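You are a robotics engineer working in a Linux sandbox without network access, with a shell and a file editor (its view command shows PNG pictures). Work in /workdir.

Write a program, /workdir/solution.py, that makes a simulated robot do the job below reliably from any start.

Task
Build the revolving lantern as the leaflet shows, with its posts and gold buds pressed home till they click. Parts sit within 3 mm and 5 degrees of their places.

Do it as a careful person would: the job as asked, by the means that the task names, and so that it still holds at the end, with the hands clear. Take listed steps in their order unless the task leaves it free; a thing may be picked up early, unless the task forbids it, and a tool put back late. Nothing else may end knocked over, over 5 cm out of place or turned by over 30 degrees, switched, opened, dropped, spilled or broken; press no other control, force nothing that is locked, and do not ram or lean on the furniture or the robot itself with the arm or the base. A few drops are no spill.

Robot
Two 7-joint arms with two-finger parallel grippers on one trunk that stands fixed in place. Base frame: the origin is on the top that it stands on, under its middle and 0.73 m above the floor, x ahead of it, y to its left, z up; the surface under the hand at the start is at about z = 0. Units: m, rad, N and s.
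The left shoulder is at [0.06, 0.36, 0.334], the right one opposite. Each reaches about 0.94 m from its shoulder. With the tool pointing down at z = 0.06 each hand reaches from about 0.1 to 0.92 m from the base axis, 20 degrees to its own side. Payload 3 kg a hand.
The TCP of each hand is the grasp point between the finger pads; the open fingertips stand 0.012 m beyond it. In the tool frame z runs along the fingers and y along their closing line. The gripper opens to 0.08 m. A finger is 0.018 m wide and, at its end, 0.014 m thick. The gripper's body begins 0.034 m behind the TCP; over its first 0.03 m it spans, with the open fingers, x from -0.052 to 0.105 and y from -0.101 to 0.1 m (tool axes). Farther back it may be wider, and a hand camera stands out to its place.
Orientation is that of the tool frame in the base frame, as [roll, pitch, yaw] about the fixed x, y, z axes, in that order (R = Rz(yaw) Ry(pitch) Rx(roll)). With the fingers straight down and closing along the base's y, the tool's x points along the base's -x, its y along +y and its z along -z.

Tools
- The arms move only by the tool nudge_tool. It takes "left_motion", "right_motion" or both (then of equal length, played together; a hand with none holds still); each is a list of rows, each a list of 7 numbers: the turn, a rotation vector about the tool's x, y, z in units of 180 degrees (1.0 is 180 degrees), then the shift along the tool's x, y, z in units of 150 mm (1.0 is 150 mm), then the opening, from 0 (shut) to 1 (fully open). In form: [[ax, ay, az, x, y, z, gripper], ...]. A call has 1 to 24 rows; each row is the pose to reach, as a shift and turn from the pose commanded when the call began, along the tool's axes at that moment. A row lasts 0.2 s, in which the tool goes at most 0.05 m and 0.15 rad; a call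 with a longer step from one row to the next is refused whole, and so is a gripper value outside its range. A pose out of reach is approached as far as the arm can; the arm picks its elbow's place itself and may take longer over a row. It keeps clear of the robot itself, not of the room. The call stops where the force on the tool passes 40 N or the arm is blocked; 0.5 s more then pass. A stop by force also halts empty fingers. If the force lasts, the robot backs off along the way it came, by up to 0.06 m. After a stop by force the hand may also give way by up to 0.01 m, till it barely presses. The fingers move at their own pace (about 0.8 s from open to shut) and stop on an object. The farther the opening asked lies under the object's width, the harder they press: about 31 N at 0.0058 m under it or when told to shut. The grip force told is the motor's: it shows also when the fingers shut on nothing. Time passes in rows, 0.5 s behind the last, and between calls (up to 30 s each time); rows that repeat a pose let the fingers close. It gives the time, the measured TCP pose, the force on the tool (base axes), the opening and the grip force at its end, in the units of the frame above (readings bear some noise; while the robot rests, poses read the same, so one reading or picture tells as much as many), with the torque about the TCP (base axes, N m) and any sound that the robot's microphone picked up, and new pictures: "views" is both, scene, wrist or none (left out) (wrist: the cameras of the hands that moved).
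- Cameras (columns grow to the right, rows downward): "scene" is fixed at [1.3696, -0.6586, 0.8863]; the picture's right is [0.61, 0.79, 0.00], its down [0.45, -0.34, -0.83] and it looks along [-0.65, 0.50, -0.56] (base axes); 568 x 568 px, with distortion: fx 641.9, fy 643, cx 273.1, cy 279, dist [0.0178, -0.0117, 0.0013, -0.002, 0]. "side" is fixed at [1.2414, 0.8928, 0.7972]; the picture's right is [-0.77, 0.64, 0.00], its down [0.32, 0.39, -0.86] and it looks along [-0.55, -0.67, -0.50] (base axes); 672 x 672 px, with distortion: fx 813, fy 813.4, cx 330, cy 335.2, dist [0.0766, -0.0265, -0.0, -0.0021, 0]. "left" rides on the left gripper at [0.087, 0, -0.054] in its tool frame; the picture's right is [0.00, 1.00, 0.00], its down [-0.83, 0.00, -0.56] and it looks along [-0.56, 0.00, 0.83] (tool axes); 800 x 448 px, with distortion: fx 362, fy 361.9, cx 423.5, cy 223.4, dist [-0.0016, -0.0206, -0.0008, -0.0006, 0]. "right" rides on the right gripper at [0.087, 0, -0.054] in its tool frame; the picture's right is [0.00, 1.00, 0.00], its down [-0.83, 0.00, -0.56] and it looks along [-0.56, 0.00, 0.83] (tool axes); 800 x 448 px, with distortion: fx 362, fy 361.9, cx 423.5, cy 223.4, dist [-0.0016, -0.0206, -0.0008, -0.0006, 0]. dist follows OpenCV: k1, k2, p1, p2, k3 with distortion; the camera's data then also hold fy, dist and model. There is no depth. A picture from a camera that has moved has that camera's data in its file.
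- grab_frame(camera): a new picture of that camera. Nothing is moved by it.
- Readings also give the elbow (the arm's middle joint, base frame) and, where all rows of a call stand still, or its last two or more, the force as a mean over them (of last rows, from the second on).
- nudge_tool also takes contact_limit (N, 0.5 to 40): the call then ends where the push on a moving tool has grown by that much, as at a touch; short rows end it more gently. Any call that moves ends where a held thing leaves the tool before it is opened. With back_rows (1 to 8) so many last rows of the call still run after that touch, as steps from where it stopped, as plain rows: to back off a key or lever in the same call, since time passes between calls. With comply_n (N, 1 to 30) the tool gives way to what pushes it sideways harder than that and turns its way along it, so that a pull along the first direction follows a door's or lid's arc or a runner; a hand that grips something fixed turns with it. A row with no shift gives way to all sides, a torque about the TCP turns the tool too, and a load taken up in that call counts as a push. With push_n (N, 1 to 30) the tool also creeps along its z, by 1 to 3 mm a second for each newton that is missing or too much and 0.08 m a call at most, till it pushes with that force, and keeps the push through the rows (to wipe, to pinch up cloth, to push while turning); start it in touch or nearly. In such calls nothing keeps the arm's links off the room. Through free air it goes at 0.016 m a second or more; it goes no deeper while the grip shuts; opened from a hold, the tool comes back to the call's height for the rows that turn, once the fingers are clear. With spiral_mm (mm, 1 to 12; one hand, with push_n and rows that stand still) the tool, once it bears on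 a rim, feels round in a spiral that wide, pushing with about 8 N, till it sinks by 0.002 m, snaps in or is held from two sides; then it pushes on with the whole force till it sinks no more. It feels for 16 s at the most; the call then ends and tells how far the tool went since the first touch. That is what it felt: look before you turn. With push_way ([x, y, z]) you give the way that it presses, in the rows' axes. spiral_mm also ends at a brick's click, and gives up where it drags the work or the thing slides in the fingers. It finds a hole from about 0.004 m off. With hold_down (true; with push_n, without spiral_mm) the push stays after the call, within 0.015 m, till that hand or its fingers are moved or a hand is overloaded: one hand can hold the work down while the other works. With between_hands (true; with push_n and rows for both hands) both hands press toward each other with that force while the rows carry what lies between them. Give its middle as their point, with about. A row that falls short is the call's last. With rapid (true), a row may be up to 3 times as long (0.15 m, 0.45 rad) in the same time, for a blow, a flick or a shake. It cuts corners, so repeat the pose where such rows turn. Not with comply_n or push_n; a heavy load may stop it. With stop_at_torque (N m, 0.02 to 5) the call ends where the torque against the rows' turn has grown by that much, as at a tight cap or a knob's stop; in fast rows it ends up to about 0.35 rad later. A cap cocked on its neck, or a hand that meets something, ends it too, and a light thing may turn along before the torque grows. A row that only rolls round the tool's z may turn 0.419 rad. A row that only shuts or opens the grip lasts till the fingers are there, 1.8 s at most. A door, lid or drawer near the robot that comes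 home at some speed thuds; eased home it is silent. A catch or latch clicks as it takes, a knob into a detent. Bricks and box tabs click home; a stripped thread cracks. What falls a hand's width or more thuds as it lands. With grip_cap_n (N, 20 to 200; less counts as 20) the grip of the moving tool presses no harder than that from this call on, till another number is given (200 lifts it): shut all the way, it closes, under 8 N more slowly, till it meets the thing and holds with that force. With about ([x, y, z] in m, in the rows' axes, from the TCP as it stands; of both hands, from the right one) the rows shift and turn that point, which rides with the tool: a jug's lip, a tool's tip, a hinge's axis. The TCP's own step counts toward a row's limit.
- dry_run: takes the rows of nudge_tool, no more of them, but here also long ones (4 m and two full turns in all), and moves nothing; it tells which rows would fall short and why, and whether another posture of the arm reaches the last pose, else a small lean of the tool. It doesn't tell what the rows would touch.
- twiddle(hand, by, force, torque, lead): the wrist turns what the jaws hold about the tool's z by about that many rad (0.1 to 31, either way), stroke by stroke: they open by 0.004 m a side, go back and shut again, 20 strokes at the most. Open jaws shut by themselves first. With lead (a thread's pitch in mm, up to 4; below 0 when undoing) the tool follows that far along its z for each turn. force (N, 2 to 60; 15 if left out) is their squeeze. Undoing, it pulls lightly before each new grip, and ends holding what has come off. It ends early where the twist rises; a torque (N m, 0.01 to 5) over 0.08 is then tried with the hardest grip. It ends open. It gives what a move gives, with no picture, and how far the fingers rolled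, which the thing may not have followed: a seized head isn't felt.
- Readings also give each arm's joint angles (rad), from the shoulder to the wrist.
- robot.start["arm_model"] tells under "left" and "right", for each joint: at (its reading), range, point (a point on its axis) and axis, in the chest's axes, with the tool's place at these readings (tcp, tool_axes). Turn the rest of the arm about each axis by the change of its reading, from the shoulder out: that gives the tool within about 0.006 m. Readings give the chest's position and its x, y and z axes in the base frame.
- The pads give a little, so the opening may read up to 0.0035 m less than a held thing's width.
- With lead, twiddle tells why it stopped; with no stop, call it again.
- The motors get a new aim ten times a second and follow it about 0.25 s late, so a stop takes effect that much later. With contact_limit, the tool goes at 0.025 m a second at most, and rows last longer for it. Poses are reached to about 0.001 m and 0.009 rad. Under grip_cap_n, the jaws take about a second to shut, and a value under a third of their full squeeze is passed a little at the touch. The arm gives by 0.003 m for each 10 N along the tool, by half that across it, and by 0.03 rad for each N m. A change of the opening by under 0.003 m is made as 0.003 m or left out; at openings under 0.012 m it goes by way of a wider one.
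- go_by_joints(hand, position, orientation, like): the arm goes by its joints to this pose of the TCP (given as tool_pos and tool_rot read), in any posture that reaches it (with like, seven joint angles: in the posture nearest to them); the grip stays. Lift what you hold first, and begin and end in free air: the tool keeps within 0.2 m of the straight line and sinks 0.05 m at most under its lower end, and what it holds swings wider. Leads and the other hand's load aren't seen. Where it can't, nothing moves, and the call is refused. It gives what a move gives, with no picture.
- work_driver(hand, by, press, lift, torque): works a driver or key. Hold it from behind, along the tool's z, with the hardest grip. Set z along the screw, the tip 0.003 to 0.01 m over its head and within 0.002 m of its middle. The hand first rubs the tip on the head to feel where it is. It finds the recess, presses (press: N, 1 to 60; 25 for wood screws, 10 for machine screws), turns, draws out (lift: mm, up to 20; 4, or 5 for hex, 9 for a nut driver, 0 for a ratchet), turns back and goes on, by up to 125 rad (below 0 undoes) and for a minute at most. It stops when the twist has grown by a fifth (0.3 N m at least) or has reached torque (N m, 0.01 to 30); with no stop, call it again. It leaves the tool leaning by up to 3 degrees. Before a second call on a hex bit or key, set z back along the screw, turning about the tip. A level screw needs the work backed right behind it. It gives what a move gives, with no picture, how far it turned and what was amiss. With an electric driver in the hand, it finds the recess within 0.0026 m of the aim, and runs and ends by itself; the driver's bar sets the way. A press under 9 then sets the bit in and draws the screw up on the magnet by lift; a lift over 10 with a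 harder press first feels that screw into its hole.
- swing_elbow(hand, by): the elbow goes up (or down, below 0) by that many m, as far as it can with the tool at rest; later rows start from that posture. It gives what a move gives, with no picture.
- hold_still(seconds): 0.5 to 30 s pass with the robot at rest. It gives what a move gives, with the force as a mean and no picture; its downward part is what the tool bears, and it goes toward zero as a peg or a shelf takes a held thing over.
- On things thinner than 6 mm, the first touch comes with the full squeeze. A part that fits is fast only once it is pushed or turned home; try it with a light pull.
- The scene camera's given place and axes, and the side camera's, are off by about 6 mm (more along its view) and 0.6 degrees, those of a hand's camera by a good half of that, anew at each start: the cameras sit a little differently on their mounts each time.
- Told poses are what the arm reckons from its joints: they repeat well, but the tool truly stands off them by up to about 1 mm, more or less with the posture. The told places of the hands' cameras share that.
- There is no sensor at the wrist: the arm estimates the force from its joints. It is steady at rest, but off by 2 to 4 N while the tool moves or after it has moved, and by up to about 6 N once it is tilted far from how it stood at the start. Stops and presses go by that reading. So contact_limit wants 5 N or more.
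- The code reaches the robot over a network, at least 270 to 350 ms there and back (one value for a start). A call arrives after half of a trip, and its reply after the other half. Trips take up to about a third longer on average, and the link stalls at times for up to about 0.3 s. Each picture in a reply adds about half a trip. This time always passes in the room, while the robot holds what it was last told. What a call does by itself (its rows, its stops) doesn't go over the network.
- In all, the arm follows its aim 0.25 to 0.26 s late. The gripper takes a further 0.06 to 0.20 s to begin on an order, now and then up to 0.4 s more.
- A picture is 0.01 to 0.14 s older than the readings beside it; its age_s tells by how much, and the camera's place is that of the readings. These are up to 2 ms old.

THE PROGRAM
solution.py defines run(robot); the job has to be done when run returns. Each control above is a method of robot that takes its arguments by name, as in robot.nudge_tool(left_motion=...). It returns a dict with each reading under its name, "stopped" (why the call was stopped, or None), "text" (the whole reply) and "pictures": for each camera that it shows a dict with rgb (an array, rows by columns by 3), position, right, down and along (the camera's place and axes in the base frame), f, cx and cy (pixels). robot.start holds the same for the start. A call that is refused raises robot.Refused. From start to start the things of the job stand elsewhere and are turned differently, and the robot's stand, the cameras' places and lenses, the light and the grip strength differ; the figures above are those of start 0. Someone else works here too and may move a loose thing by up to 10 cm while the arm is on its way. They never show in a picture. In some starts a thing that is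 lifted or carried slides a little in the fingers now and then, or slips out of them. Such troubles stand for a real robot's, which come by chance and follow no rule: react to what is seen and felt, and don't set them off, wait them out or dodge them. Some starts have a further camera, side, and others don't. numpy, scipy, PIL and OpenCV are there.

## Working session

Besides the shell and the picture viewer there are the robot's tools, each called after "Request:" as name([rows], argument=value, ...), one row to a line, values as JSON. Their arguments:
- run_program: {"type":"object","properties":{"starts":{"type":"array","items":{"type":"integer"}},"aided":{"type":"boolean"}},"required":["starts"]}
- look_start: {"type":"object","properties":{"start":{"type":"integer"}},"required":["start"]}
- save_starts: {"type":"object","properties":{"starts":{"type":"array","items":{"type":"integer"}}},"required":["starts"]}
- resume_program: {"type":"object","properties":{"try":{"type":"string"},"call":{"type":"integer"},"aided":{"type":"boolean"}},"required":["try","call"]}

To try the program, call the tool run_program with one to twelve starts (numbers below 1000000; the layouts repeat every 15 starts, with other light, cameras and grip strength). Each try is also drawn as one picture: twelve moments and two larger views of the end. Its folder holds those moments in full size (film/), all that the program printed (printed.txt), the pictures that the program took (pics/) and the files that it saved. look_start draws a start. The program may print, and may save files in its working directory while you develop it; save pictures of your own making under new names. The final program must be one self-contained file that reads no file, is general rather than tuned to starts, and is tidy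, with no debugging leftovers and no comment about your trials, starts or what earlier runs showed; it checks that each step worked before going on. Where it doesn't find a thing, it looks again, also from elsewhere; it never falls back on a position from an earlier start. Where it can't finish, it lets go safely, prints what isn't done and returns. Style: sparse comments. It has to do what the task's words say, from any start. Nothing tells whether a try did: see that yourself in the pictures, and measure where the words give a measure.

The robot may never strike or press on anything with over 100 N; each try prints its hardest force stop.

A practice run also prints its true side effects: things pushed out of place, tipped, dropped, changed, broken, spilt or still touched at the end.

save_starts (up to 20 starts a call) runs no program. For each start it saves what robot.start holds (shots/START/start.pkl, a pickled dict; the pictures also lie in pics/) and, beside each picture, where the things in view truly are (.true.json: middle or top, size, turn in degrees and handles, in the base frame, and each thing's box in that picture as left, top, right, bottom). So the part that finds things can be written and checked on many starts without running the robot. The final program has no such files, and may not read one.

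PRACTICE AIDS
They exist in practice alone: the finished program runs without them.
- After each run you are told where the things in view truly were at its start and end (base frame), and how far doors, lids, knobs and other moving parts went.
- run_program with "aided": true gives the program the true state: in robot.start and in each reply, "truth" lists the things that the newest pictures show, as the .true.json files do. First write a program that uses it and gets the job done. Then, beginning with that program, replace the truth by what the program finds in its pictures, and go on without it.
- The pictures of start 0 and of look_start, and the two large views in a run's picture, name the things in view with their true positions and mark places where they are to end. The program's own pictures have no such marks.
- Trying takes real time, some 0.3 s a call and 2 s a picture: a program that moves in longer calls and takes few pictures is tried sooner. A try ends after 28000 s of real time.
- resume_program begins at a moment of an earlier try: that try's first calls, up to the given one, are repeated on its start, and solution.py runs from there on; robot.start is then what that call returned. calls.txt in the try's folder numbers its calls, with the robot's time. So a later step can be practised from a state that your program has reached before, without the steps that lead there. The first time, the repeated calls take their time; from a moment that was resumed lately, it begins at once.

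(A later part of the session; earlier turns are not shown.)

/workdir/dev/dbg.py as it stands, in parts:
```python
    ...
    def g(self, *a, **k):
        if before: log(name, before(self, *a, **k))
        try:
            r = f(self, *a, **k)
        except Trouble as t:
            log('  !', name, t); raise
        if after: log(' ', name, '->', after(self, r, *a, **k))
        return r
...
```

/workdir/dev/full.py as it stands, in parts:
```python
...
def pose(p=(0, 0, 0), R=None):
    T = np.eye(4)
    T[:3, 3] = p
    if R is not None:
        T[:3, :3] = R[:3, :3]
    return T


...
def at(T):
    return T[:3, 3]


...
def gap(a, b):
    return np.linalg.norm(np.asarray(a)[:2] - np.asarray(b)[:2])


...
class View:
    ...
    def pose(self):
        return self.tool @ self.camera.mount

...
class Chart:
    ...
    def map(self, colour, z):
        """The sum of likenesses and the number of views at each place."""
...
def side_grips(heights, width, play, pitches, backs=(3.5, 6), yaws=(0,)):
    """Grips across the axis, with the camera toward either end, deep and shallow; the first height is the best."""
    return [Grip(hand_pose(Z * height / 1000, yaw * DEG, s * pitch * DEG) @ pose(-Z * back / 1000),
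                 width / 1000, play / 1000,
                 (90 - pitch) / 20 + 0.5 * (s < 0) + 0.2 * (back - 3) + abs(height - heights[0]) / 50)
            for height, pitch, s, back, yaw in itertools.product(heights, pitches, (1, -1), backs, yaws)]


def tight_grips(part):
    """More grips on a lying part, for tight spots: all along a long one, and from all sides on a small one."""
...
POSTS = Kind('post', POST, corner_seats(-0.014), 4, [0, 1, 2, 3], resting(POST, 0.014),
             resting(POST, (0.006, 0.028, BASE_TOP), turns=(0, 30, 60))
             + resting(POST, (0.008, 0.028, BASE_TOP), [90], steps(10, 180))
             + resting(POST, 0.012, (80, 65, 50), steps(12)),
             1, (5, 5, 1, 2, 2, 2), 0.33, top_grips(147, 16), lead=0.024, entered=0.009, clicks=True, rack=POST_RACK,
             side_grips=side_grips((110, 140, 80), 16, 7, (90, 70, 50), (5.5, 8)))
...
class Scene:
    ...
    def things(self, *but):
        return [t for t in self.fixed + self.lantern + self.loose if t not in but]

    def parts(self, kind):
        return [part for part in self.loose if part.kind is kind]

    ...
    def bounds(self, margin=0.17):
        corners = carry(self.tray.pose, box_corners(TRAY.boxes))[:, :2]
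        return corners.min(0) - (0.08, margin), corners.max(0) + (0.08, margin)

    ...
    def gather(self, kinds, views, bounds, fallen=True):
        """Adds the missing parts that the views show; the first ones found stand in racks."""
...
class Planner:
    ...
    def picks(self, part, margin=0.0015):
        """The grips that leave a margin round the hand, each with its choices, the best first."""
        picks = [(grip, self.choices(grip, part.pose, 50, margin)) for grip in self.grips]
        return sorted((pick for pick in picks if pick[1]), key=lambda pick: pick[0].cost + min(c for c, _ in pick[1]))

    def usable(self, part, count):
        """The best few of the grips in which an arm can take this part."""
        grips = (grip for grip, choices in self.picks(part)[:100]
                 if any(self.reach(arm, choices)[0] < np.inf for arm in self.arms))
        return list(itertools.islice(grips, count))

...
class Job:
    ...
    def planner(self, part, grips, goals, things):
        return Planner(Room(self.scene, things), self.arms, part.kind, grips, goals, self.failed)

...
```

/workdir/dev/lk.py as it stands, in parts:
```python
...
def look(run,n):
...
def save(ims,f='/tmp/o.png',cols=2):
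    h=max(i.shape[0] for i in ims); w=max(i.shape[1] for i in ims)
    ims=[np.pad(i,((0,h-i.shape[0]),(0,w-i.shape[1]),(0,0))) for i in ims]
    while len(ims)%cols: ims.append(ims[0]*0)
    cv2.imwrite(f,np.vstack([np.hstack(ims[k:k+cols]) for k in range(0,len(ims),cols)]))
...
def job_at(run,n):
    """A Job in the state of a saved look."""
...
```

```bash
cd /workdir && grep -vE "track_lantern|nudge_tool" runs/030_start1118/log.txt | tail -60 | cut -c1-220; ls runs/030_start1118 | tail -30; cat dev/t17.py
```

```text
 158  402.6 105.0   track_part -> share 0.84 moved [ 0.4  0.1 -0.5] 0.1deg ERR [0.2 0.3 0.1] tilt 90.0/90.0
 163  411.5 105.1   track_load -> slip [0.  0.1 0.3] [-0.   0.1  0. ] open 20.3 ERR [-0.1  0.3  0.2] tilt 90.0/90.0 foot [-78.4 122.4  43.8]
 171  430.4 118.6 insert post right cost 3.8 pick([ 550.1 -254.2  162.6] y90 l0) place([406.5  23.5 172.4] y90 l0)
 174  448.7 118.7   track_part -> share 0.58 moved [ 0.2 -0.  -0.6] 0.6deg ERR [0.1 1.1 1. ] tilt 0.3/0.0
 176  452.2 118.9   track_part -> share 0.69 moved [0.  0.  0.1] 0.6deg ERR [0.1 1.1 1.1] tilt 0.1/0.0
 181  461.0 119.0   track_load -> slip [ 0.   0.1 -0. ] [-0.1  0.7  0. ] open 15.9 ERR [-0.4  0.2  1.2] tilt 0.7/0.0 foot [  74.6 -211.6   35.8]
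 187  472.3 119.4   track_load -> slip [ 0.7  0.1 -0.3] [-0.1  0.2  0.2] open 15.9 ERR [-0.2  0.5  1.1] tilt 0.3/0.0 foot [-68.4  66.6  21.8]
 189  475.3 119.7   track_load -> slip [ 0.7  0.2 -0.4] [-0.   0.1  0.1] open 15.9 ERR [0.1 0.5 0.7] tilt 0.2/0.0 foot [-67.2  68.2  10.6]
 192  479.5 120.0   track_load -> slip [ 0.7  0.2 -0.5] [-0.1  0.2  0.1] open 15.9 ERR [0.5 0.1 1.4] tilt 0.2/0.0 foot [-67.9  68.5  10.4]
 197  490.4 120.1   insert -> share 0.85 moved [-0.1  0.2 -0. ] 0.1deg
 197  490.4 120.7 insert post right cost 3.9 pick([ 550.1 -309.1  162.3] y92 l0) place([542.7  23.8 172.1] y90 l0)
 200  495.4 120.8   track_part -> share 0.48 moved [ 0.3 -0.3 -0.5] 0.9deg ERR [0.2 1.  0.8] tilt 0.4/0.0
 202  498.9 121.0   track_part -> share 0.66 moved [-0.2 -0.3  0.5] 0.7deg ERR [-0.   0.7  1.4] tilt 0.1/0.0
 207  507.9 121.1   track_load -> slip [-0.3  0.2 -0.6] [ 0.   0.4 -0. ] open 15.9 ERR [-0.2  0.3  1.5] tilt 0.3/0.0 foot [  75.2 -265.9   36.4]
 209  512.6 121.6   track_load -> slip [-0.4  0.1 -0.6] [0.  0.4 0.4] open 15.9 ERR [-0.7  0.2  1.3] tilt 0.2/0.0 foot [68.5 67.5 21. ]
 211  515.8 122.0   track_load -> slip [-0.1  0.1 -0.8] [0.  0.3 0.3] open 15.9 ERR [-0.2  0.9  0.7] tilt 0.1/0.0 foot [67.9 67.2 10.4]
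 214  520.0 122.4   track_load -> slip [-0.2  0.1 -0.7] [0.  0.3 0.4] open 15.9 ERR [-0.6  0.7  1.4] tilt 0.1/0.0 foot [68.5 68.1 10. ]
 219  530.5 122.4   insert -> share 0.75 moved [ 0.  -0.1  0.1] 0.0deg
 219  530.5 122.9 insert post right cost 2.6 pick([ 550.2 -364.2  162.1] y91 l1) place([ 543.1 -111.6  172.5] y90 l0)
 222  536.7 123.0   track_part -> share 0.56 moved [ 0.4 -0.4 -0.5] 1.5deg ERR [0.3 1.  0.6] tilt 0.5/0.0
 224  540.2 123.2   track_part -> share 0.65 moved [-0.4 -0.5  1. ] 0.7deg ERR [-0.1  0.6  1.6] tilt 0.1/0.0
 229  549.2 123.3   track_load -> slip [-0.2  0.2 -0. ] [-0.1  0.4 -0. ] open 15.9 ERR [-0.5  0.2  1.3] tilt 0.6/0.0 foot [  72.1 -322.2   35.8]
 232  557.1 123.8   track_load -> slip [-0.2  0.2 -0.2] [-0.   0.1  0.5] open 15.9 ERR [-0.4  0.7  1.5] tilt 0.2/0.0 foot [ 67.8 -66.9  21.4]
 234  560.4 124.4   track_load -> slip [-0.4  0.  -0.1] [-0.1  0.2  0.5] open 15.9 ERR [-0.1  1.2  1.3] tilt 0.2/0.0 foot [ 68.1 -68.3  10.4]
 239  570.9 124.4   insert -> share 0.67 moved [-0.  -0.1 -0.2] 0.0deg
 239  570.9 124.7 insert post right cost 2.6 pick([ 550.2 -419.3  161.1] y93 l0) place([ 406.9 -112.5  172. ] y90 l0)
 242  575.4 124.8   track_part -> share 0.65 moved [ 0.6  0.4 -0.5] 1.9deg ERR [ 0.8  1.5 -0.4] tilt 0.6/0.0
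 244  578.9 125.0   track_part -> share 0.72 moved [-1.  -1.3  2.1] 1.1deg ERR [-0.2  0.2  1.7] tilt 0.1/0.0
 248  586.7 125.0   ! insert the post has slipped
 248  586.7 125.0 free_hands 
 250  588.7 125.1   track_load -> slip [-0.5  0.2 -0.4] [-0.1  0.   0. ] open 5.8 ERR [-0.6 -0.2 -1.7] tilt 0.0/0.0 foot [  72.9 -375.4   17.2]
 254  598.6 125.5 insert post right cost 2.7 pick([ 550.3 -419.7  162.7] y-0 l0) place([ 406.9 -112.5  172. ] y-180 l0)
 257  604.4 125.6   track_part -> share 0.64 moved [ 0.1  0.5 -0.6] 1.4deg ERR [0.3 0.8 1.1] tilt 0.4/0.0
 259  607.9 125.7   track_part -> share 0.69 moved [-0.  -0.1  0. ] 1.2deg ERR [0.3 0.7 1.1] tilt 0.3/0.0
 264  616.9 125.9   track_load -> slip [-0.2  0.1 -0.4] [-0.   0.2  0. ] open 15.9 ERR [0.2 0.8 1. ] tilt 0.6/0.0 foot [  72.9 -375.1   35.9]
 265  619.4 125.9       go_by_joints right lim None pos [ 536.2 -329.1  218.9] F [ 1.3 -0.1 -1.4] open 0.0 stopped (right hand): the held thing left the tool; the commanded pose is now the measured one []
 265  619.4 125.9   ! cross the post has slipped out
 265  619.4 125.9   ! insert the post has slipped out
 265  619.4 125.9 free_hands 
 266  621.0 125.9 search ['post']
 277  642.6 132.5   search -> [0]
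 277  642.6 133.3 free_hands 
 277  642.6 133.3 search ['post']
 288  674.0 140.2   search -> [0]
 288  674.0 141.1 free_hands 
 288  674.0 141.1 search ['post']
 299  705.7 148.0   search -> [0]
 299  705.7 148.8 free_hands 
 299  705.7 148.8 search ['post']
 310  737.3 155.6   search -> [0]
 310  737.3 156.4 free_hands 
 310  737.3 156.4 search ['post']
 321  768.8 163.4   search -> [0]
 321  768.8 164.3 free_hands 
 321  768.8 164.3 search ['post']
 332  800.5 171.2   search -> [0]
 332  800.5 172.2 free_hands 
 332  800.5 172.2 free_hands 
 332  800.5 172.2 park left
 333  811.2 172.2 park right
look0275.pkl
look0277.pkl
look0280.pkl
look0282.pkl
look0284.pkl
look0286.pkl
look0288.pkl
look0291.pkl
look0293.pkl
look0295.pkl
look0297.pkl
look0299.pkl
look0302.pkl
look0304.pkl
look0306.pkl
look0308.pkl
look0310.pkl
look0313.pkl
look0315.pkl
look0317.pkl
look0319.pkl
look0321.pkl
look0324.pkl
look0326.pkl
look0328.pkl
look0330.pkl
look0332.pkl
pics
printed.txt
solution.py
# offline planner test
from t15 import *
class FL:
    def __init__(s,st): s.start=st
def job_of(n):
    sc,V,by,st=scene_of(n); st=pickle.load(open('/workdir/shots/%d/start.pkl'%n,'rb'))
    j=Job(FL(st)); j.scene=sc; return j
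def show(p): return 'None' if not p else '%s %.1f pick(%s y%.0f l%.0f) place(y%.0f l%.0f z%.0f)'%(p.arm.side[0],p.cost,np.round(at(p.pick)*1e3)[:2].astype(int),wrap(np.arctan2(-p.pick[0,1],p.pick[1,1]))/DEG,180-tilt_of(p.pick)/DEG,wrap(np.arctan2(-p.place[0,1],p.place[1,1]))/DEG,180-tilt_of(p.place)/DEG,at(p.place)[2]*1e3)
if __name__=='__main__':
  for n in map(int,sys.argv[1:]):
    j=job_of(n); sc=j.scene; t0=time.time(); print('== layout',n)
    def shift(plan):
        print('  shift',plan.part.kind.name,show(plan),np.round(at(plan.place@inv(plan.grip.pose))*1e3)); plan.part.pose=sc.settled(plan.part.kind,plan.place@inv(plan.grip.pose))
    def insert(plan,seat):
        if plan.part.kind in (BUDS,LAMPS): print('  ins',plan.part.kind.name,show(plan))
        sc.loose.remove(plan.part); sc.lantern.append(Thing(plan.part.shape,sc.base@seat))
    j.shift,j.insert=shift,insert; j.survey=lambda:None; j.free_hands=lambda:sys.exit(str([(p.kind.name,np.round(p.middle*1e3).tolist(),np.round(p.pose[:3,2],2).tolist()) for p in sc.loose]))
    try: j.build()
    except (Trouble,SystemExit) as t: print('FAIL',t)
    print('  t %.1f'%(time.time()-t0))
```

```bash
cd /workdir && grep -vE "track_lantern|nudge_tool" runs/030_start1123/log.txt | tail -60 | cut -c1-220; ls runs/030_start1123 | tail -30
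```

```text
 105  278.5  97.6   track_part -> share 0.64 moved [-0.2 -0.3  0.8] 1.0deg ERR [0.2 1.6 1.8] tilt 0.2/0.0
 110  287.5  97.7   track_load -> slip [-0.3  0.2  0.4] [ 0.   0.4 -0. ] open 15.9 ERR [-0.   1.5  1.2] tilt 0.4/0.0 foot [  74.9 -210.6   35.1]
 114  294.8  97.8       go_by_joints right lim None pos [410.6 119.8 233.9] F [ 1.7 -1.6  0.6] open 0.0 stopped (right hand): the held thing left the tool; the commanded pose is now the measured one []
 114  294.8  97.8   ! cross the post has slipped out
 114  294.8  97.8   ! insert the post has slipped out
 114  294.8  97.8 free_hands 
 115  296.4  97.8 search ['post']
 116  297.8  97.8 park right
 128  325.3 104.3   search -> [0]
 128  325.3 105.0 insert post right cost 4.1 pick([ 550.2 -208.6  162.3] y91 l1) place([406.9 124.3 173.1] y90 l0)
 131  338.1 105.2   track_part -> share 0.48 moved [ 0.7 -0.  -0.4] 0.8deg ERR [0.7 1.8 0.9] tilt 0.2/0.0
 133  341.6 105.3   track_part -> share 0.64 moved [-0.3 -0.4  0.8] 0.4deg ERR [0.4 1.4 1.7] tilt 0.1/0.0
 138  350.6 105.4   track_load -> slip [-0.1  0.2  0.3] [0.1 0.5 0. ] open 15.9 ERR [0.6 1.3 1.8] tilt 0.3/0.0 foot [  74.  -265.7   35.6]
 143  359.9 105.9   track_load -> slip [-0.1  0.2  0.2] [ 0.1  0.4 -0.1] open 15.9 ERR [0.1 1.4 1.3] tilt 0.4/0.0 foot [-67.6  67.1  22. ]
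 145  363.1 106.2   track_load -> slip [-0.2  0.2  0.3] [ 0.1  0.4 -0.1] open 15.9 ERR [0.1 1.4 1.2] tilt 0.3/0.0 foot [-67.6  68.8  10.1]
 148  367.2 106.5   track_load -> slip [-0.   0.2  0.2] [ 0.1  0.4 -0.1] open 15.9 ERR [0.7 1.9 1.4] tilt 0.3/0.0 foot [-67.9  67.5  10.4]
 153  377.7 106.6   insert -> share 0.83 moved [ 0.  -0.1 -0.1] 0.1deg
 153  377.7 107.1 insert post right cost 3.1 pick([ 550.3 -263.7  161.7] y91 l0) place([542.9 125.1 172.1] y90 l0)
 156  382.7 107.2   track_part -> share 0.52 moved [ 0.7  0.4 -0.4] 0.9deg ERR [1.  1.9 0.4] tilt 0.5/0.0
 158  386.2 107.3   track_part -> share 0.67 moved [-0.3 -0.5  1. ] 0.6deg ERR [0.7 1.5 1.4] tilt 0.1/0.0
 163  394.9 107.5   track_load -> slip [-0.3  0.1 -0.5] [0.1 0.5 0. ] open 15.9 ERR [0.7 0.9 1.3] tilt 0.4/0.0 foot [  74.9 -321.8   36.2]
 167  402.9 108.0   track_load -> slip [-0.2  0.1 -0.6] [0.1 0.4 0.2] open 15.9 ERR [-0.3  2.4  0.2] tilt 0.4/0.0 foot [68.8 66.5 21.1]
 169  406.9 108.4   track_load -> slip [ 0.   0.1 -0.8] [0.1 0.3 0.3] open 15.9 ERR [-0.5  2.4  0.8] tilt 0.1/0.0 foot [67.4 69.2 10.6]
 172  411.1 108.9   track_load -> slip [-0.   0.1 -0.7] [0.1 0.3 0.3] open 15.9 ERR [-0.8  1.4  0.9] tilt 0.2/0.0 foot [67.8 68.3  9.9]
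 177  421.7 108.9   insert -> share 0.68 moved [ 0.2 -0.1 -0.2] 0.0deg
 177  421.7 109.3 insert post right cost 2.4 pick([ 550.6 -318.8  161.6] y93 l0) place([543.5 -10.7 172. ] y91 l0)
 180  426.9 109.4   track_part -> share 0.56 moved [ 0.5  0.5 -0.5] 1.8deg ERR [1.  2.1 0.1] tilt 0.4/0.0
 182  430.4 109.5   track_part -> share 0.70 moved [-0.2 -0.5  0.8] 1.2deg ERR [0.7 1.5 0.9] tilt 0.1/0.0
 187  439.4 109.6   track_load -> slip [-0.3  0.1 -0.2] [0.1 0.5 0. ] open 15.9 ERR [0.5 1.1 1.2] tilt 0.4/0.0 foot [  72.4 -375.9   36.3]
 192  449.8 110.2   track_load -> slip [ 0.1  0.2 -0.5] [0.1 0.3 0. ] open 15.9 ERR [-0.6  2.   0.9] tilt 0.6/0.0 foot [ 69.  -67.4  22.2]
 194  453.3 110.8   track_load -> slip [ 0.1  0.2 -0.5] [0.1 0.3 0.1] open 15.9 ERR [-0.3  2.   0.4] tilt 0.1/0.0 foot [ 67.7 -69.    9.9]
 197  457.6 111.3   track_load -> slip [ 0.   0.2 -0.5] [0.1 0.3 0.1] open 15.9 ERR [-0.1  1.7  0.9] tilt 0.1/0.0 foot [ 67.9 -67.2  10.4]
 200  461.9 111.9   track_load -> slip [ 0.1  0.2 -0.5] [0.1 0.4 0.2] open 15.9 ERR [-0.   2.6  0.2] tilt 0.1/0.0 foot [ 68.  -68.5   9.6]
 205  472.3 111.9   insert -> share 0.72 moved [-0.1  0.1  0. ] 0.0deg
 205  472.3 113.3 free_hands 
 205  472.3 113.3 search ['post']
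 206  474.8 113.3 park right
 220  503.8 120.0   search -> [0]
 220  503.8 121.3 free_hands 
 220  503.8 121.3 search ['post']
 233  539.6 128.1   search -> [0]
 233  539.6 129.3 free_hands 
 233  539.6 129.3 search ['post']
 246  574.1 136.5   search -> [0]
 246  574.1 137.9 free_hands 
 246  574.1 137.9 search ['post']
 259  609.2 144.9   search -> [0]
 259  609.2 146.2 free_hands 
 259  609.2 146.2 search ['post']
 272  643.8 153.1   search -> [0]
 272  643.8 154.5 free_hands 
 272  643.8 154.5 search ['post']
 285  678.6 160.9   search -> [0]
 285  678.6 162.2 free_hands 
 285  678.6 162.2 search ['post']
 298  713.0 169.3   search -> [0]
 298  713.0 170.7 free_hands 
 298  713.0 170.7 free_hands 
 298  713.0 170.7 park left
 299  725.3 170.7 park right
look0231.pkl
look0233.pkl
look0236.pkl
look0238.pkl
look0241.pkl
look0244.pkl
look0246.pkl
look0249.pkl
look0251.pkl
look0254.pkl
look0257.pkl
look0259.pkl
look0262.pkl
look0264.pkl
look0267.pkl
look0270.pkl
look0272.pkl
look0275.pkl
look0277.pkl
look0280.pkl
look0283.pkl
look0285.pkl
look0288.pkl
look0290.pkl
look0293.pkl
look0296.pkl
look0298.pkl
pics
printed.txt
solution.py
```

```bash
cd /workdir/dev && cat > t52.py <<'EOF'
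from lk import *
import time
run,n=sys.argv[1],int(sys.argv[2])
j=job_at(run,n); sc=j.scene
_,V,_,tr=look(run,n)
print([ (t['name'],np.round(t['centre'],3).tolist(),t.get('yaw'),t.get('tilt')) for t in tr if 'post' in t['name']])
print([(p.kind.name,np.round(p.middle*1e3).tolist(),np.round(p.pose[:3,2],2).tolist()) for p in sc.loose])
ims=[look(run,k)[1][0].rgb[...,::-1] for k in map(int,sys.argv[3:])]
if ims: save(ims)
EOF
python3 t52.py 030_start1118 286 280 282 284 286; cp /tmp/o.png /tmp/a.png; python3 t52.py 030_start1123 231 223 226 228 231; ls ../runs/030_start1123 | grep look02
```

```text
[('lantern post', [0.508, -0.275, 0.02], 0.0, 90), ('lantern post', [0.543, -0.112, 0.114], 90.0, 0), ('lantern post', [0.542, 0.024, 0.114], 90.0, 0), ('lantern post', [0.406, 0.023, 0.114], 90.0, 0)]
[('top frame', [435.0, 322.0, 29.0], [0.0, 0.0, 1.0]), ('drum', [652.0, 205.0, 62.0], [0.22, -0.0, 0.97]), ('yellow screen', [410.0, -417.0, 86.0], [0.0, 0.04, 1.0]), ('yellow screen', [410.0, -306.0, 86.0], [0.01, 0.04, 1.0]), ('pink screen', [410.0, -362.0, 86.0], [0.0, 0.04, 1.0]), ('pink screen', [410.0, -252.0, 86.0], [0.0, 0.04, 1.0]), ('lamp', [617.0, -205.0, 68.0], [0.0, 0.0, 1.0]), ('bud', [531.0, 156.0, 23.0], [-0.71, -0.71, 0.0]), ('bud', [582.0, 325.0, 27.0], [0.0, 0.0, 1.0]), ('bud', [451.0, 155.0, 23.0], [0.71, -0.7, 0.0]), ('bud', [351.0, 115.0, 23.0], [-1.0, -0.0, 0.0])]
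[('lantern post', [0.543, -0.013, 0.114], 90.0, 0), ('lantern post', [0.543, 0.123, 0.114], 91.0, 0), ('lantern post', [0.407, 0.123, 0.114], 90.0, 0), ('lantern post', [0.332, 0.172, 0.027], -158.0, 86)]
[('top frame', [601.0, 398.0, 29.0], [0.0, 0.0, 1.0]), ('drum', [434.0, 217.0, 64.0], [0.0, 0.0, 1.0]), ('yellow screen', [410.0, -316.0, 85.0], [0.0, 0.04, 1.0]), ('yellow screen', [410.0, -206.0, 85.0], [0.0, 0.04, 1.0]), ('pink screen', [410.0, -261.0, 85.0], [-0.0, 0.04, 1.0]), ('pink screen', [411.0, -151.0, 86.0], [-0.0, 0.04, 1.0]), ('lamp', [600.0, -118.0, 68.0], [0.0, 0.0, 1.0]), ('bud', [447.0, 354.0, 23.0], [-0.6, -0.8, 0.0]), ('bud', [431.0, 457.0, 23.0], [0.0, 1.0, 0.0]), ('bud', [471.0, 416.0, 23.0], [-1.0, -0.0, 0.0]), ('bud', [551.0, 256.0, 23.0], [-0.7, 0.71, 0.0])]
look0200.pkl
look0210.pkl
look0212.pkl
look0215.pkl
look0218.pkl
look0220.pkl
look0223.pkl
look0225.pkl
look0228.pkl
look0231.pkl
look0233.pkl
look0236.pkl
look0238.pkl
look0241.pkl
look0244.pkl
look0246.pkl
look0249.pkl
look0251.pkl
look0254.pkl
look0257.pkl
look0259.pkl
look0262.pkl
look0264.pkl
look0267.pkl
look0270.pkl
look0272.pkl
look0275.pkl
look0277.pkl
look0280.pkl
look0283.pkl
look0285.pkl
look0288.pkl
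look0290.pkl
look0293.pkl
look0296.pkl
look0298.pklTraceback (most recent call last):
  File "/workdir/dev/t52.py", line 8, in <module>
    ims=[look(run,k)[1][0].rgb[...,::-1] for k in map(int,sys.argv[3:])]
         ~~~~^^^^^^^
  File "/workdir/dev/lk.py", line 6, in look
    d=pickle.load(open('/workdir/runs/%s/look%04d.pkl'%(run,n),'rb'))
                  ~~~~^^^^^^^^^^^^^^^^^^^^^^^^^^^^^^^^^^^^^^^^^^^^^^
FileNotFoundError: [Errno 2] No such file or directory: '/workdir/runs/030_start1123/look0226.pkl'
```

```bash
cd /workdir/dev && cp /tmp/a.png /tmp/a1.png; python3 t52.py 030_start1123 231 223 225 228 231 >/dev/null; cp /tmp/o.png /tmp/b.png; python3 t52.py 030_start1118 286 280 282 284 286 > /dev/null; cp /tmp/o.png /tmp/a.png
```

```text
(no output)
```

View /tmp/a.png

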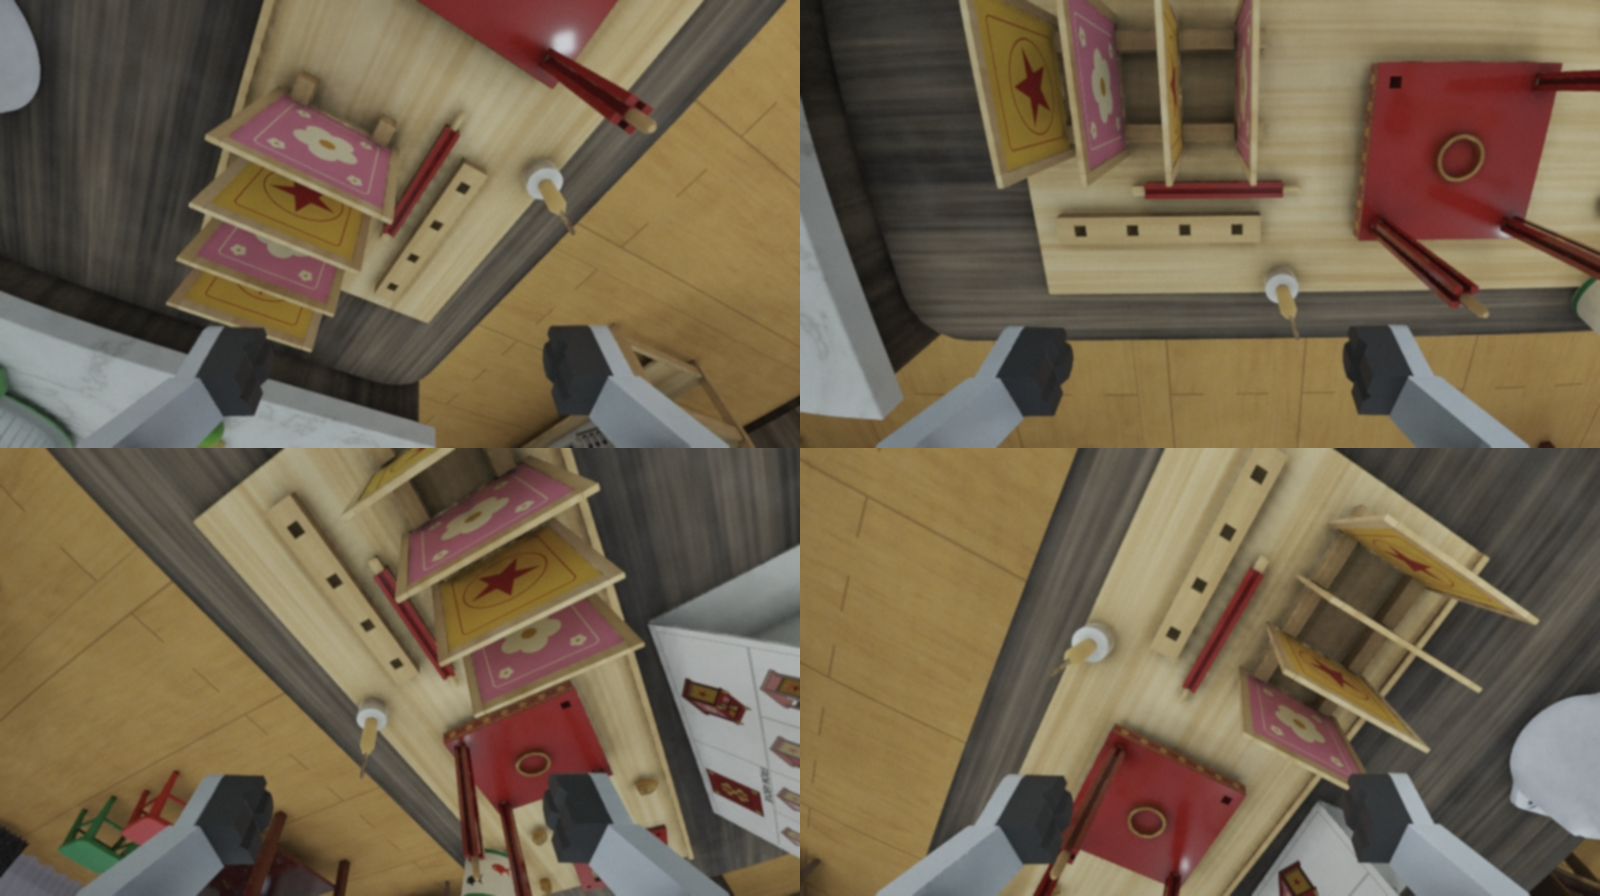

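View /tmp/b.png

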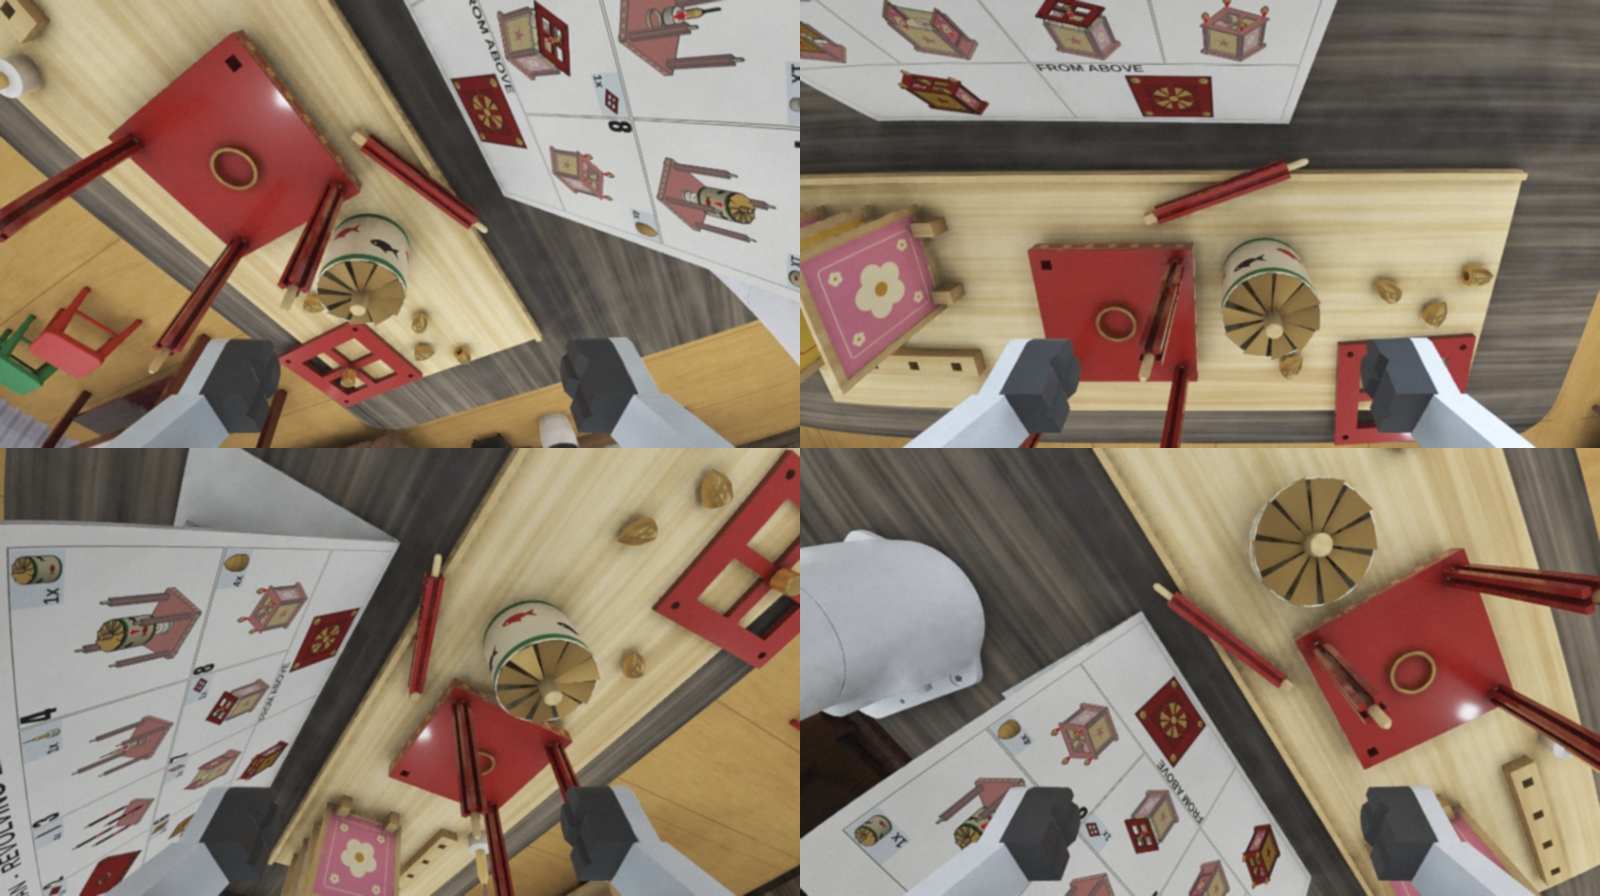

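```bash
cd /workdir/dev && cat > t53.py <<'EOF'
from lk import *
import time
from t17 import show
for run,n,ns in (('030_start1118',288,(280,282,284,286,288)),('030_start1123',233,(223,225,228,231,233))):
    j=job_at(run,n); sc=j.scene
    V=[look(run,k)[1][0] for k in ns]
    sc.gather([POSTS],V,sc.bounds())
    part=sc.parts(POSTS)[0]; print(run,np.round(part.middle*1e3),np.round(part.pose[:3,2],2))
    pickle.dump(part.pose,open('/tmp/%s.pkl'%run,'wb'))
    extra=side_grips([165],7,5,(90,72,55),(6,9),(0,12,-12,22,-22))+side_grips([7],10,5,(90,72,55),(6,9),(0,12,-12,22,-22))
    for name,grips in (('now',[*POSTS.side_grips,*tight_grips(part)]),('ends',extra)):
      for o in [None]+[p for p in sc.loose if p is not part and gap(p.middle,part.middle)<.25]:
        pl=j.planner(part,grips,[],sc.things(part,o)); pk=pl.picks(part); us=pl.usable(part,100)
        print('  ',name,'without',o and o.kind.name,'picks',len(pk),'usable',len(us),sorted({round(at(g.pose)[2]*1e3) for g in us}))
EOF
python3 t53.py
```

```text
030_start1118 [ 508. -274.   20.] [0. 1. 0.]
   now without None picks 0 usable 0 []
   now without yellow screen picks 0 usable 0 []
   now without yellow screen picks 0 usable 0 []
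   now without pink screen picks 0 usable 0 []
   now without pink screen picks 0 usable 0 []
   now without lamp picks 0 usable 0 []
   ends without None picks 0 usable 0 []
   ends without yellow screen picks 0 usable 0 []
   ends without yellow screen picks 0 usable 0 []
   ends without pink screen picks 0 usable 0 []
   ends without pink screen picks 0 usable 0 []
   ends without lamp picks 5 usable 5 [165]
030_start1123 [332. 172.  26.] [-0.36  0.93  0.07]
   now without None picks 0 usable 0 []
   now without drum picks 13 usable 11 [83, 87, 104, 110, 124, 127]
   now without bud picks 0 usable 0 []
   now without bud picks 0 usable 0 []
   ends without None picks 0 usable 0 []
   ends without drum picks 0 usable 0 []
   ends without bud picks 0 usable 0 []
   ends without bud picks 0 usable 0 []
```

```bash
cd /workdir/dev && cat drop.py drop_post.py drop_stats.py t15.py off.py; nproc
```

```text
# ---- deliberate drops (practice only)
_D = {'left': None, 'count': 0}
def _arm_drop(job, kind):
    _D['left'] = _D['rng'].uniform(0.04, {'post': .72, 'top frame': .7, 'lamp': .6, 'drum': .7, 'bud': .6}.get(kind.name, .72))
def _release(arm):
    _D['left'] = None; _D['count'] += 1
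    log('DROP', arm.load.kind.name, at(arm.tool) * 1e3)
    arm.grip(arm.width + 0.008); arm.link.call('hold_still', seconds=1.0); arm.grip(0); arm.check_load()
_slide, _jump, _take, _line = Arm.slide, Arm.jump, Job.take, Job.line_up
def _s(self, target, *a, **k):
    if self.load and _D['left'] is not None:
        d = np.linalg.norm(at(target) - at(self.aim))
        if d > _D['left']:
            m, s = inv(self.aim) @ target, _D['left'] / d
            _slide(self, self.aim @ pose(s * at(m), rot(s * rotvec(m))), *a, **k); _release(self)
        _D['left'] -= d
    return _slide(self, target, *a, **k)
def _j(self, target, q):
    if self.load and _D['left'] is not None:
        d = np.linalg.norm(at(target) - at(self.aim))
        if d > _D['left']:
            p = self.joints + (q - self.joints) * _D['left'] / d
            _jump(self, self.model.forward(p)[0][0], p); _release(self)
        _D['left'] -= d
    return _jump(self, target, q)
def _t2(self, plan):
    _D['left'] = None
    if _want(self, plan): _arm_drop(self, plan.part.kind)
    return _take(self, plan)
def _l2(self, arm, seat):
    if _D['left'] is not None: _release(arm)
    return _line(self, arm, seat)
Arm.slide, Arm.jump, Job.take, Job.line_up = _s, _j, _t2, _l2
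_init = Job.__init__
def _i(self, robot):
    _D['rng'] = np.random.default_rng(int(abs(robot.start['pictures']['left']['position'][0] * 1e5 + robot.start['pictures']['left']['f'] * 1e3)))
    _init(self, robot)
Job.__init__ = _i
def _want(job, plan):
    return plan.part.kind is POSTS and plan.part.stands and _D['count'] < 1 and _D['rng'].random() < 0.45
def _build(self):
    self.survey()
    for seat in POSTS.seats:
        self.persist(POSTS, lambda: self.install(POSTS, seat))
        if _D['count'] and all(p.stands for p in self.scene.parts(POSTS)) and not self.scene.missing(POSTS) and all(abs(at(p.pose)[0]-.55)<.01 for p in self.scene.parts(POSTS)): break
Job.build = _build
def _want(job, plan):
    k = plan.part.kind
    return {'post': k is POSTS and _D['rng'].random() < 0.8, 'screen': k in (YELLOWS, PINKS), 'other': k in (LAMPS, DRUMS)}[_D['mode']]
def _build(self):
    self.survey()
    _D['mode'] = mode = _D['rng'].choice(['post', 'screen', 'screen', 'screen', 'other'])
    log('MODE', mode)
    kinds = {'post': [POSTS], 'screen': [POSTS, LAMPS, DRUMS, YELLOWS, PINKS], 'other': [LAMPS, DRUMS]}[mode]
    if mode == 'other': kinds += [POSTS]
    for kind in kinds:
        if mode == 'other' and kind is POSTS: _D['mode'] = 'post'
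        for seat in kind.seats:
            try:
                if self.scene.parts(kind): self.install(kind, seat)
            except Trouble as t:
                self.free_hands()
                if self.clue is not None:
                    c, self.clue = self.clue, None
                    arm = self.arms[int(c[1] < 0)]
                    with suppress(Trouble):
                        self.tour(arm, [gaze(np.r_[c[:2], 0.03], 0.31, -arm.sign * yaw, 15) for yaw in (-60, 0, 60, 120, 180)])
                        seen = _S['truth']
                        log('LANDED', [(t['name'], t['centre'], t['yaw'], t.get('tilt')) for t in seen if kind.name.split()[-1] in t['name']])
    self.sweep(0, 30, 0.56, (0.06, 0.2, 0.34, 0.48))
Job.build = _build
from off import *
def scene_of(n,skip=()):
    cal,loose,fixed,base,table=pickle.load(open('/tmp/scene%d.pkl'%n,'rb'))
    st,cams,V,by=survey(n)
    for s,(m,t) in cal.items(): cams[s].mount,cams[s].tray=m,t
    sc=Scene(); sc.table=table; sc.lantern=[Thing(BASE,base)]
    sc.fixed=[Thing([TRAY,LEAFLET,COUNTER,POST_RACK,SCREEN_RACK][k],p) for k,p in fixed]; sc.tray=sc.fixed[0]
    sc.loose=[Part(STEPS[k],p) for k,p in loose if STEPS[k] not in skip]
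    return sc,V,by,st
if __name__=='__main__':
  kind={'lamp':LAMPS,'bud':BUDS}[sys.argv[1]]
  for n in map(int,sys.argv[2:]):
    sc,V,by,st=scene_of(n,(LAMPS,BUDS)); T=true_things(n,by)
    marks=[kind.shape.solids[k] for k in kind.marks]
    print(n,'true',[np.round(t.middle*1e3) for t in T if t.shape is kind.shape])
    for poses in Chart(V,sc.things(sc.tray),*sc.bounds(),sc.table).peaks(marks,kind.stances,len(kind.seats)+6):
        thing,share=identify([Thing(kind.shape,p) for p in poses[:kind.tries]],V,sc.things(),kind.spread)
        t=min(T,key=lambda t:gap(thing.middle,t.middle))
        print('   ',np.round(Thing(kind.shape,poses[0]).middle*1e3),np.round(thing.middle*1e3),'tilt %.0f bottom %.1f share %.2f'%(tilt_of(thing.pose)/DEG,thing.bottom*1e3,share),t.name,round(gap(thing.middle,t.middle)*1e3))
import sys,os,time,pickle,glob; sys.path.insert(0,'/workdir/dev')
os.environ['OMP_NUM_THREADS']='1'
os.system('cd /workdir && cat dev/src/*.py > /tmp/full%d.py && mv /tmp/full%d.py dev/full.py'%(os.getpid(),os.getpid()))
from full import *
from mont import mont
import sv
np.set_printoptions(precision=2,suppress=True,linewidth=200)
def tool_of(p,r): return pose(p,Rotation.from_euler('xyz',r).as_matrix())
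def survey(n,cal=False):
    st,o=sv.load(n)
    cams={s:Camera(st['pictures'][s],tool_of(st[s+'_tool_pos'],st[s+'_tool_rot'])) for s in ('left','right')}
    nom={s:c.mount for s,c in cams.items()}
    if cal:
        for s,(m,t) in pickle.load(open('/workdir/dev/cal.pkl','rb'))[n].items(): cams[s].mount,cams[s].tray=m,t
    V=[View(cams[v['side']],v['pic']['rgb'],pose(v['pos'],Camera(v['pic'],np.eye(4)).mount@inv(nom[v['side']])),0.08) for v in o]
    for v,w in zip(V,o): v.tag,v.side=w['tag'],w['side']
    by=[-0.045,0.055,-0.045,0.055,-0.045,0.055,0.105,-0.045,-0.045,0.105,0.055,0.055,0.055,0.055,-0.045][n]
    return st,cams,V,by
def truths(n):
    import json
    out=[]
    for f in glob.glob('/workdir/shots/%d/pics/*.true.json'%n):
        for t in json.load(open(f))['things']:
            if not any(t['name']==u['name'] and t['centre']==u['centre'] for u in out): out.append(t)
    return out
def draw(view,things,others=(),zoom=4,pad=12,size=None,reach=2.5,whole=False):
    L=outlines(things,[view],others)
    uv=np.concatenate([view.project(t.cloud) for t in things]); lo=np.maximum(uv.min(0)-pad,0).astype(int); hi=np.minimum(uv.max(0)+pad,view.camera.size).astype(int)
    if whole: lo,hi=np.zeros(2,int),view.camera.size
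    if (hi-lo).min()<5: return np.zeros((size or 10,size or 10,3),np.uint8)
    if size: zoom=size/max(hi-lo)
    im=cv2.resize(np.ascontiguousarray(view.rgb[lo[1]:hi[1],lo[0]:hi[0],::-1]),None,fx=zoom,fy=zoom,interpolation=cv2.INTER_CUBIC)
    f=lambda p:tuple(np.round(((p-lo+.5)*zoom-.5)*8).astype(int).tolist())
    for l in L:
        l.measure(np.eye(4),reach); e,w,P,_=l.errors(np.eye(4),2.5)
        for p,a in zip(view.project(P),w/np.maximum(l.length,1e-6)): cv2.circle(im,f(p),9,(0,255,0) if a>.4 else (255,0,0),-1,cv2.LINE_AA,3)
    return im

def true_things(n,by):
    out=[('base',BASE,upright([0.475,by,0.04])),('tray',TRAY,upright([0.475,by,0.012]))]
    for t in truths(n):
        c=np.array(t['centre']); y=t['yaw']*DEG; nm=t['name']
        if 'post' in nm: out+=[('post',POST,upright(c-Z*0.088)),('rack',POST_RACK,upright(c-Z*0.088))]
        if 'screen' in nm: out+=[(nm,YELLOW_SCREEN if 'yel' in nm else PINK_SCREEN,upright(c-Z*0.07)),('rack',SCREEN_RACK,upright(c-Z*0.07))]
        if 'frame' in nm: out.append(('frame',FRAME,upright(c-Z*0.017,y)))
        for k,S,h in (('lamp',LAMP,.056),('drum',DRUM,.0525),('bud',BUD,.015)):
            if k in nm:
                a=t['tilt']*DEG; d=rot(Z*(y-np.pi/2))@X
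                if k=='drum': d=X
                if k=='lamp' and a>1: d=-Y
                ax=Z*np.cos(a)+d*np.sin(a); out.append((k,S,pointing(c-h*ax,ax)))
    T=[Thing(S,P) for _,S,P in out]
    for t,o in zip(T,out): t.name=o[0]
    return T

def pic(f,side=None,opening=None,n=1):
    p=pickle.load(open('/workdir/runs/'+f+'.pkl','rb')); side=p.get('side',side)
    st=pickle.load(open('/workdir/shots/%d/start.pkl'%n,'rb'))
    c=Camera(st['pictures'][side],tool_of(st[side+'_tool_pos'],st[side+'_tool_rot'])); nom=c.mount
    c.mount,c.tray=pickle.load(open('/workdir/dev/cal.pkl','rb'))[n][side]
    return View(c,p['rgb'],pose(p['tool'][0],Camera(p,np.eye(4)).mount@inv(nom)),p.get('opening',opening or 0.08))
2
```

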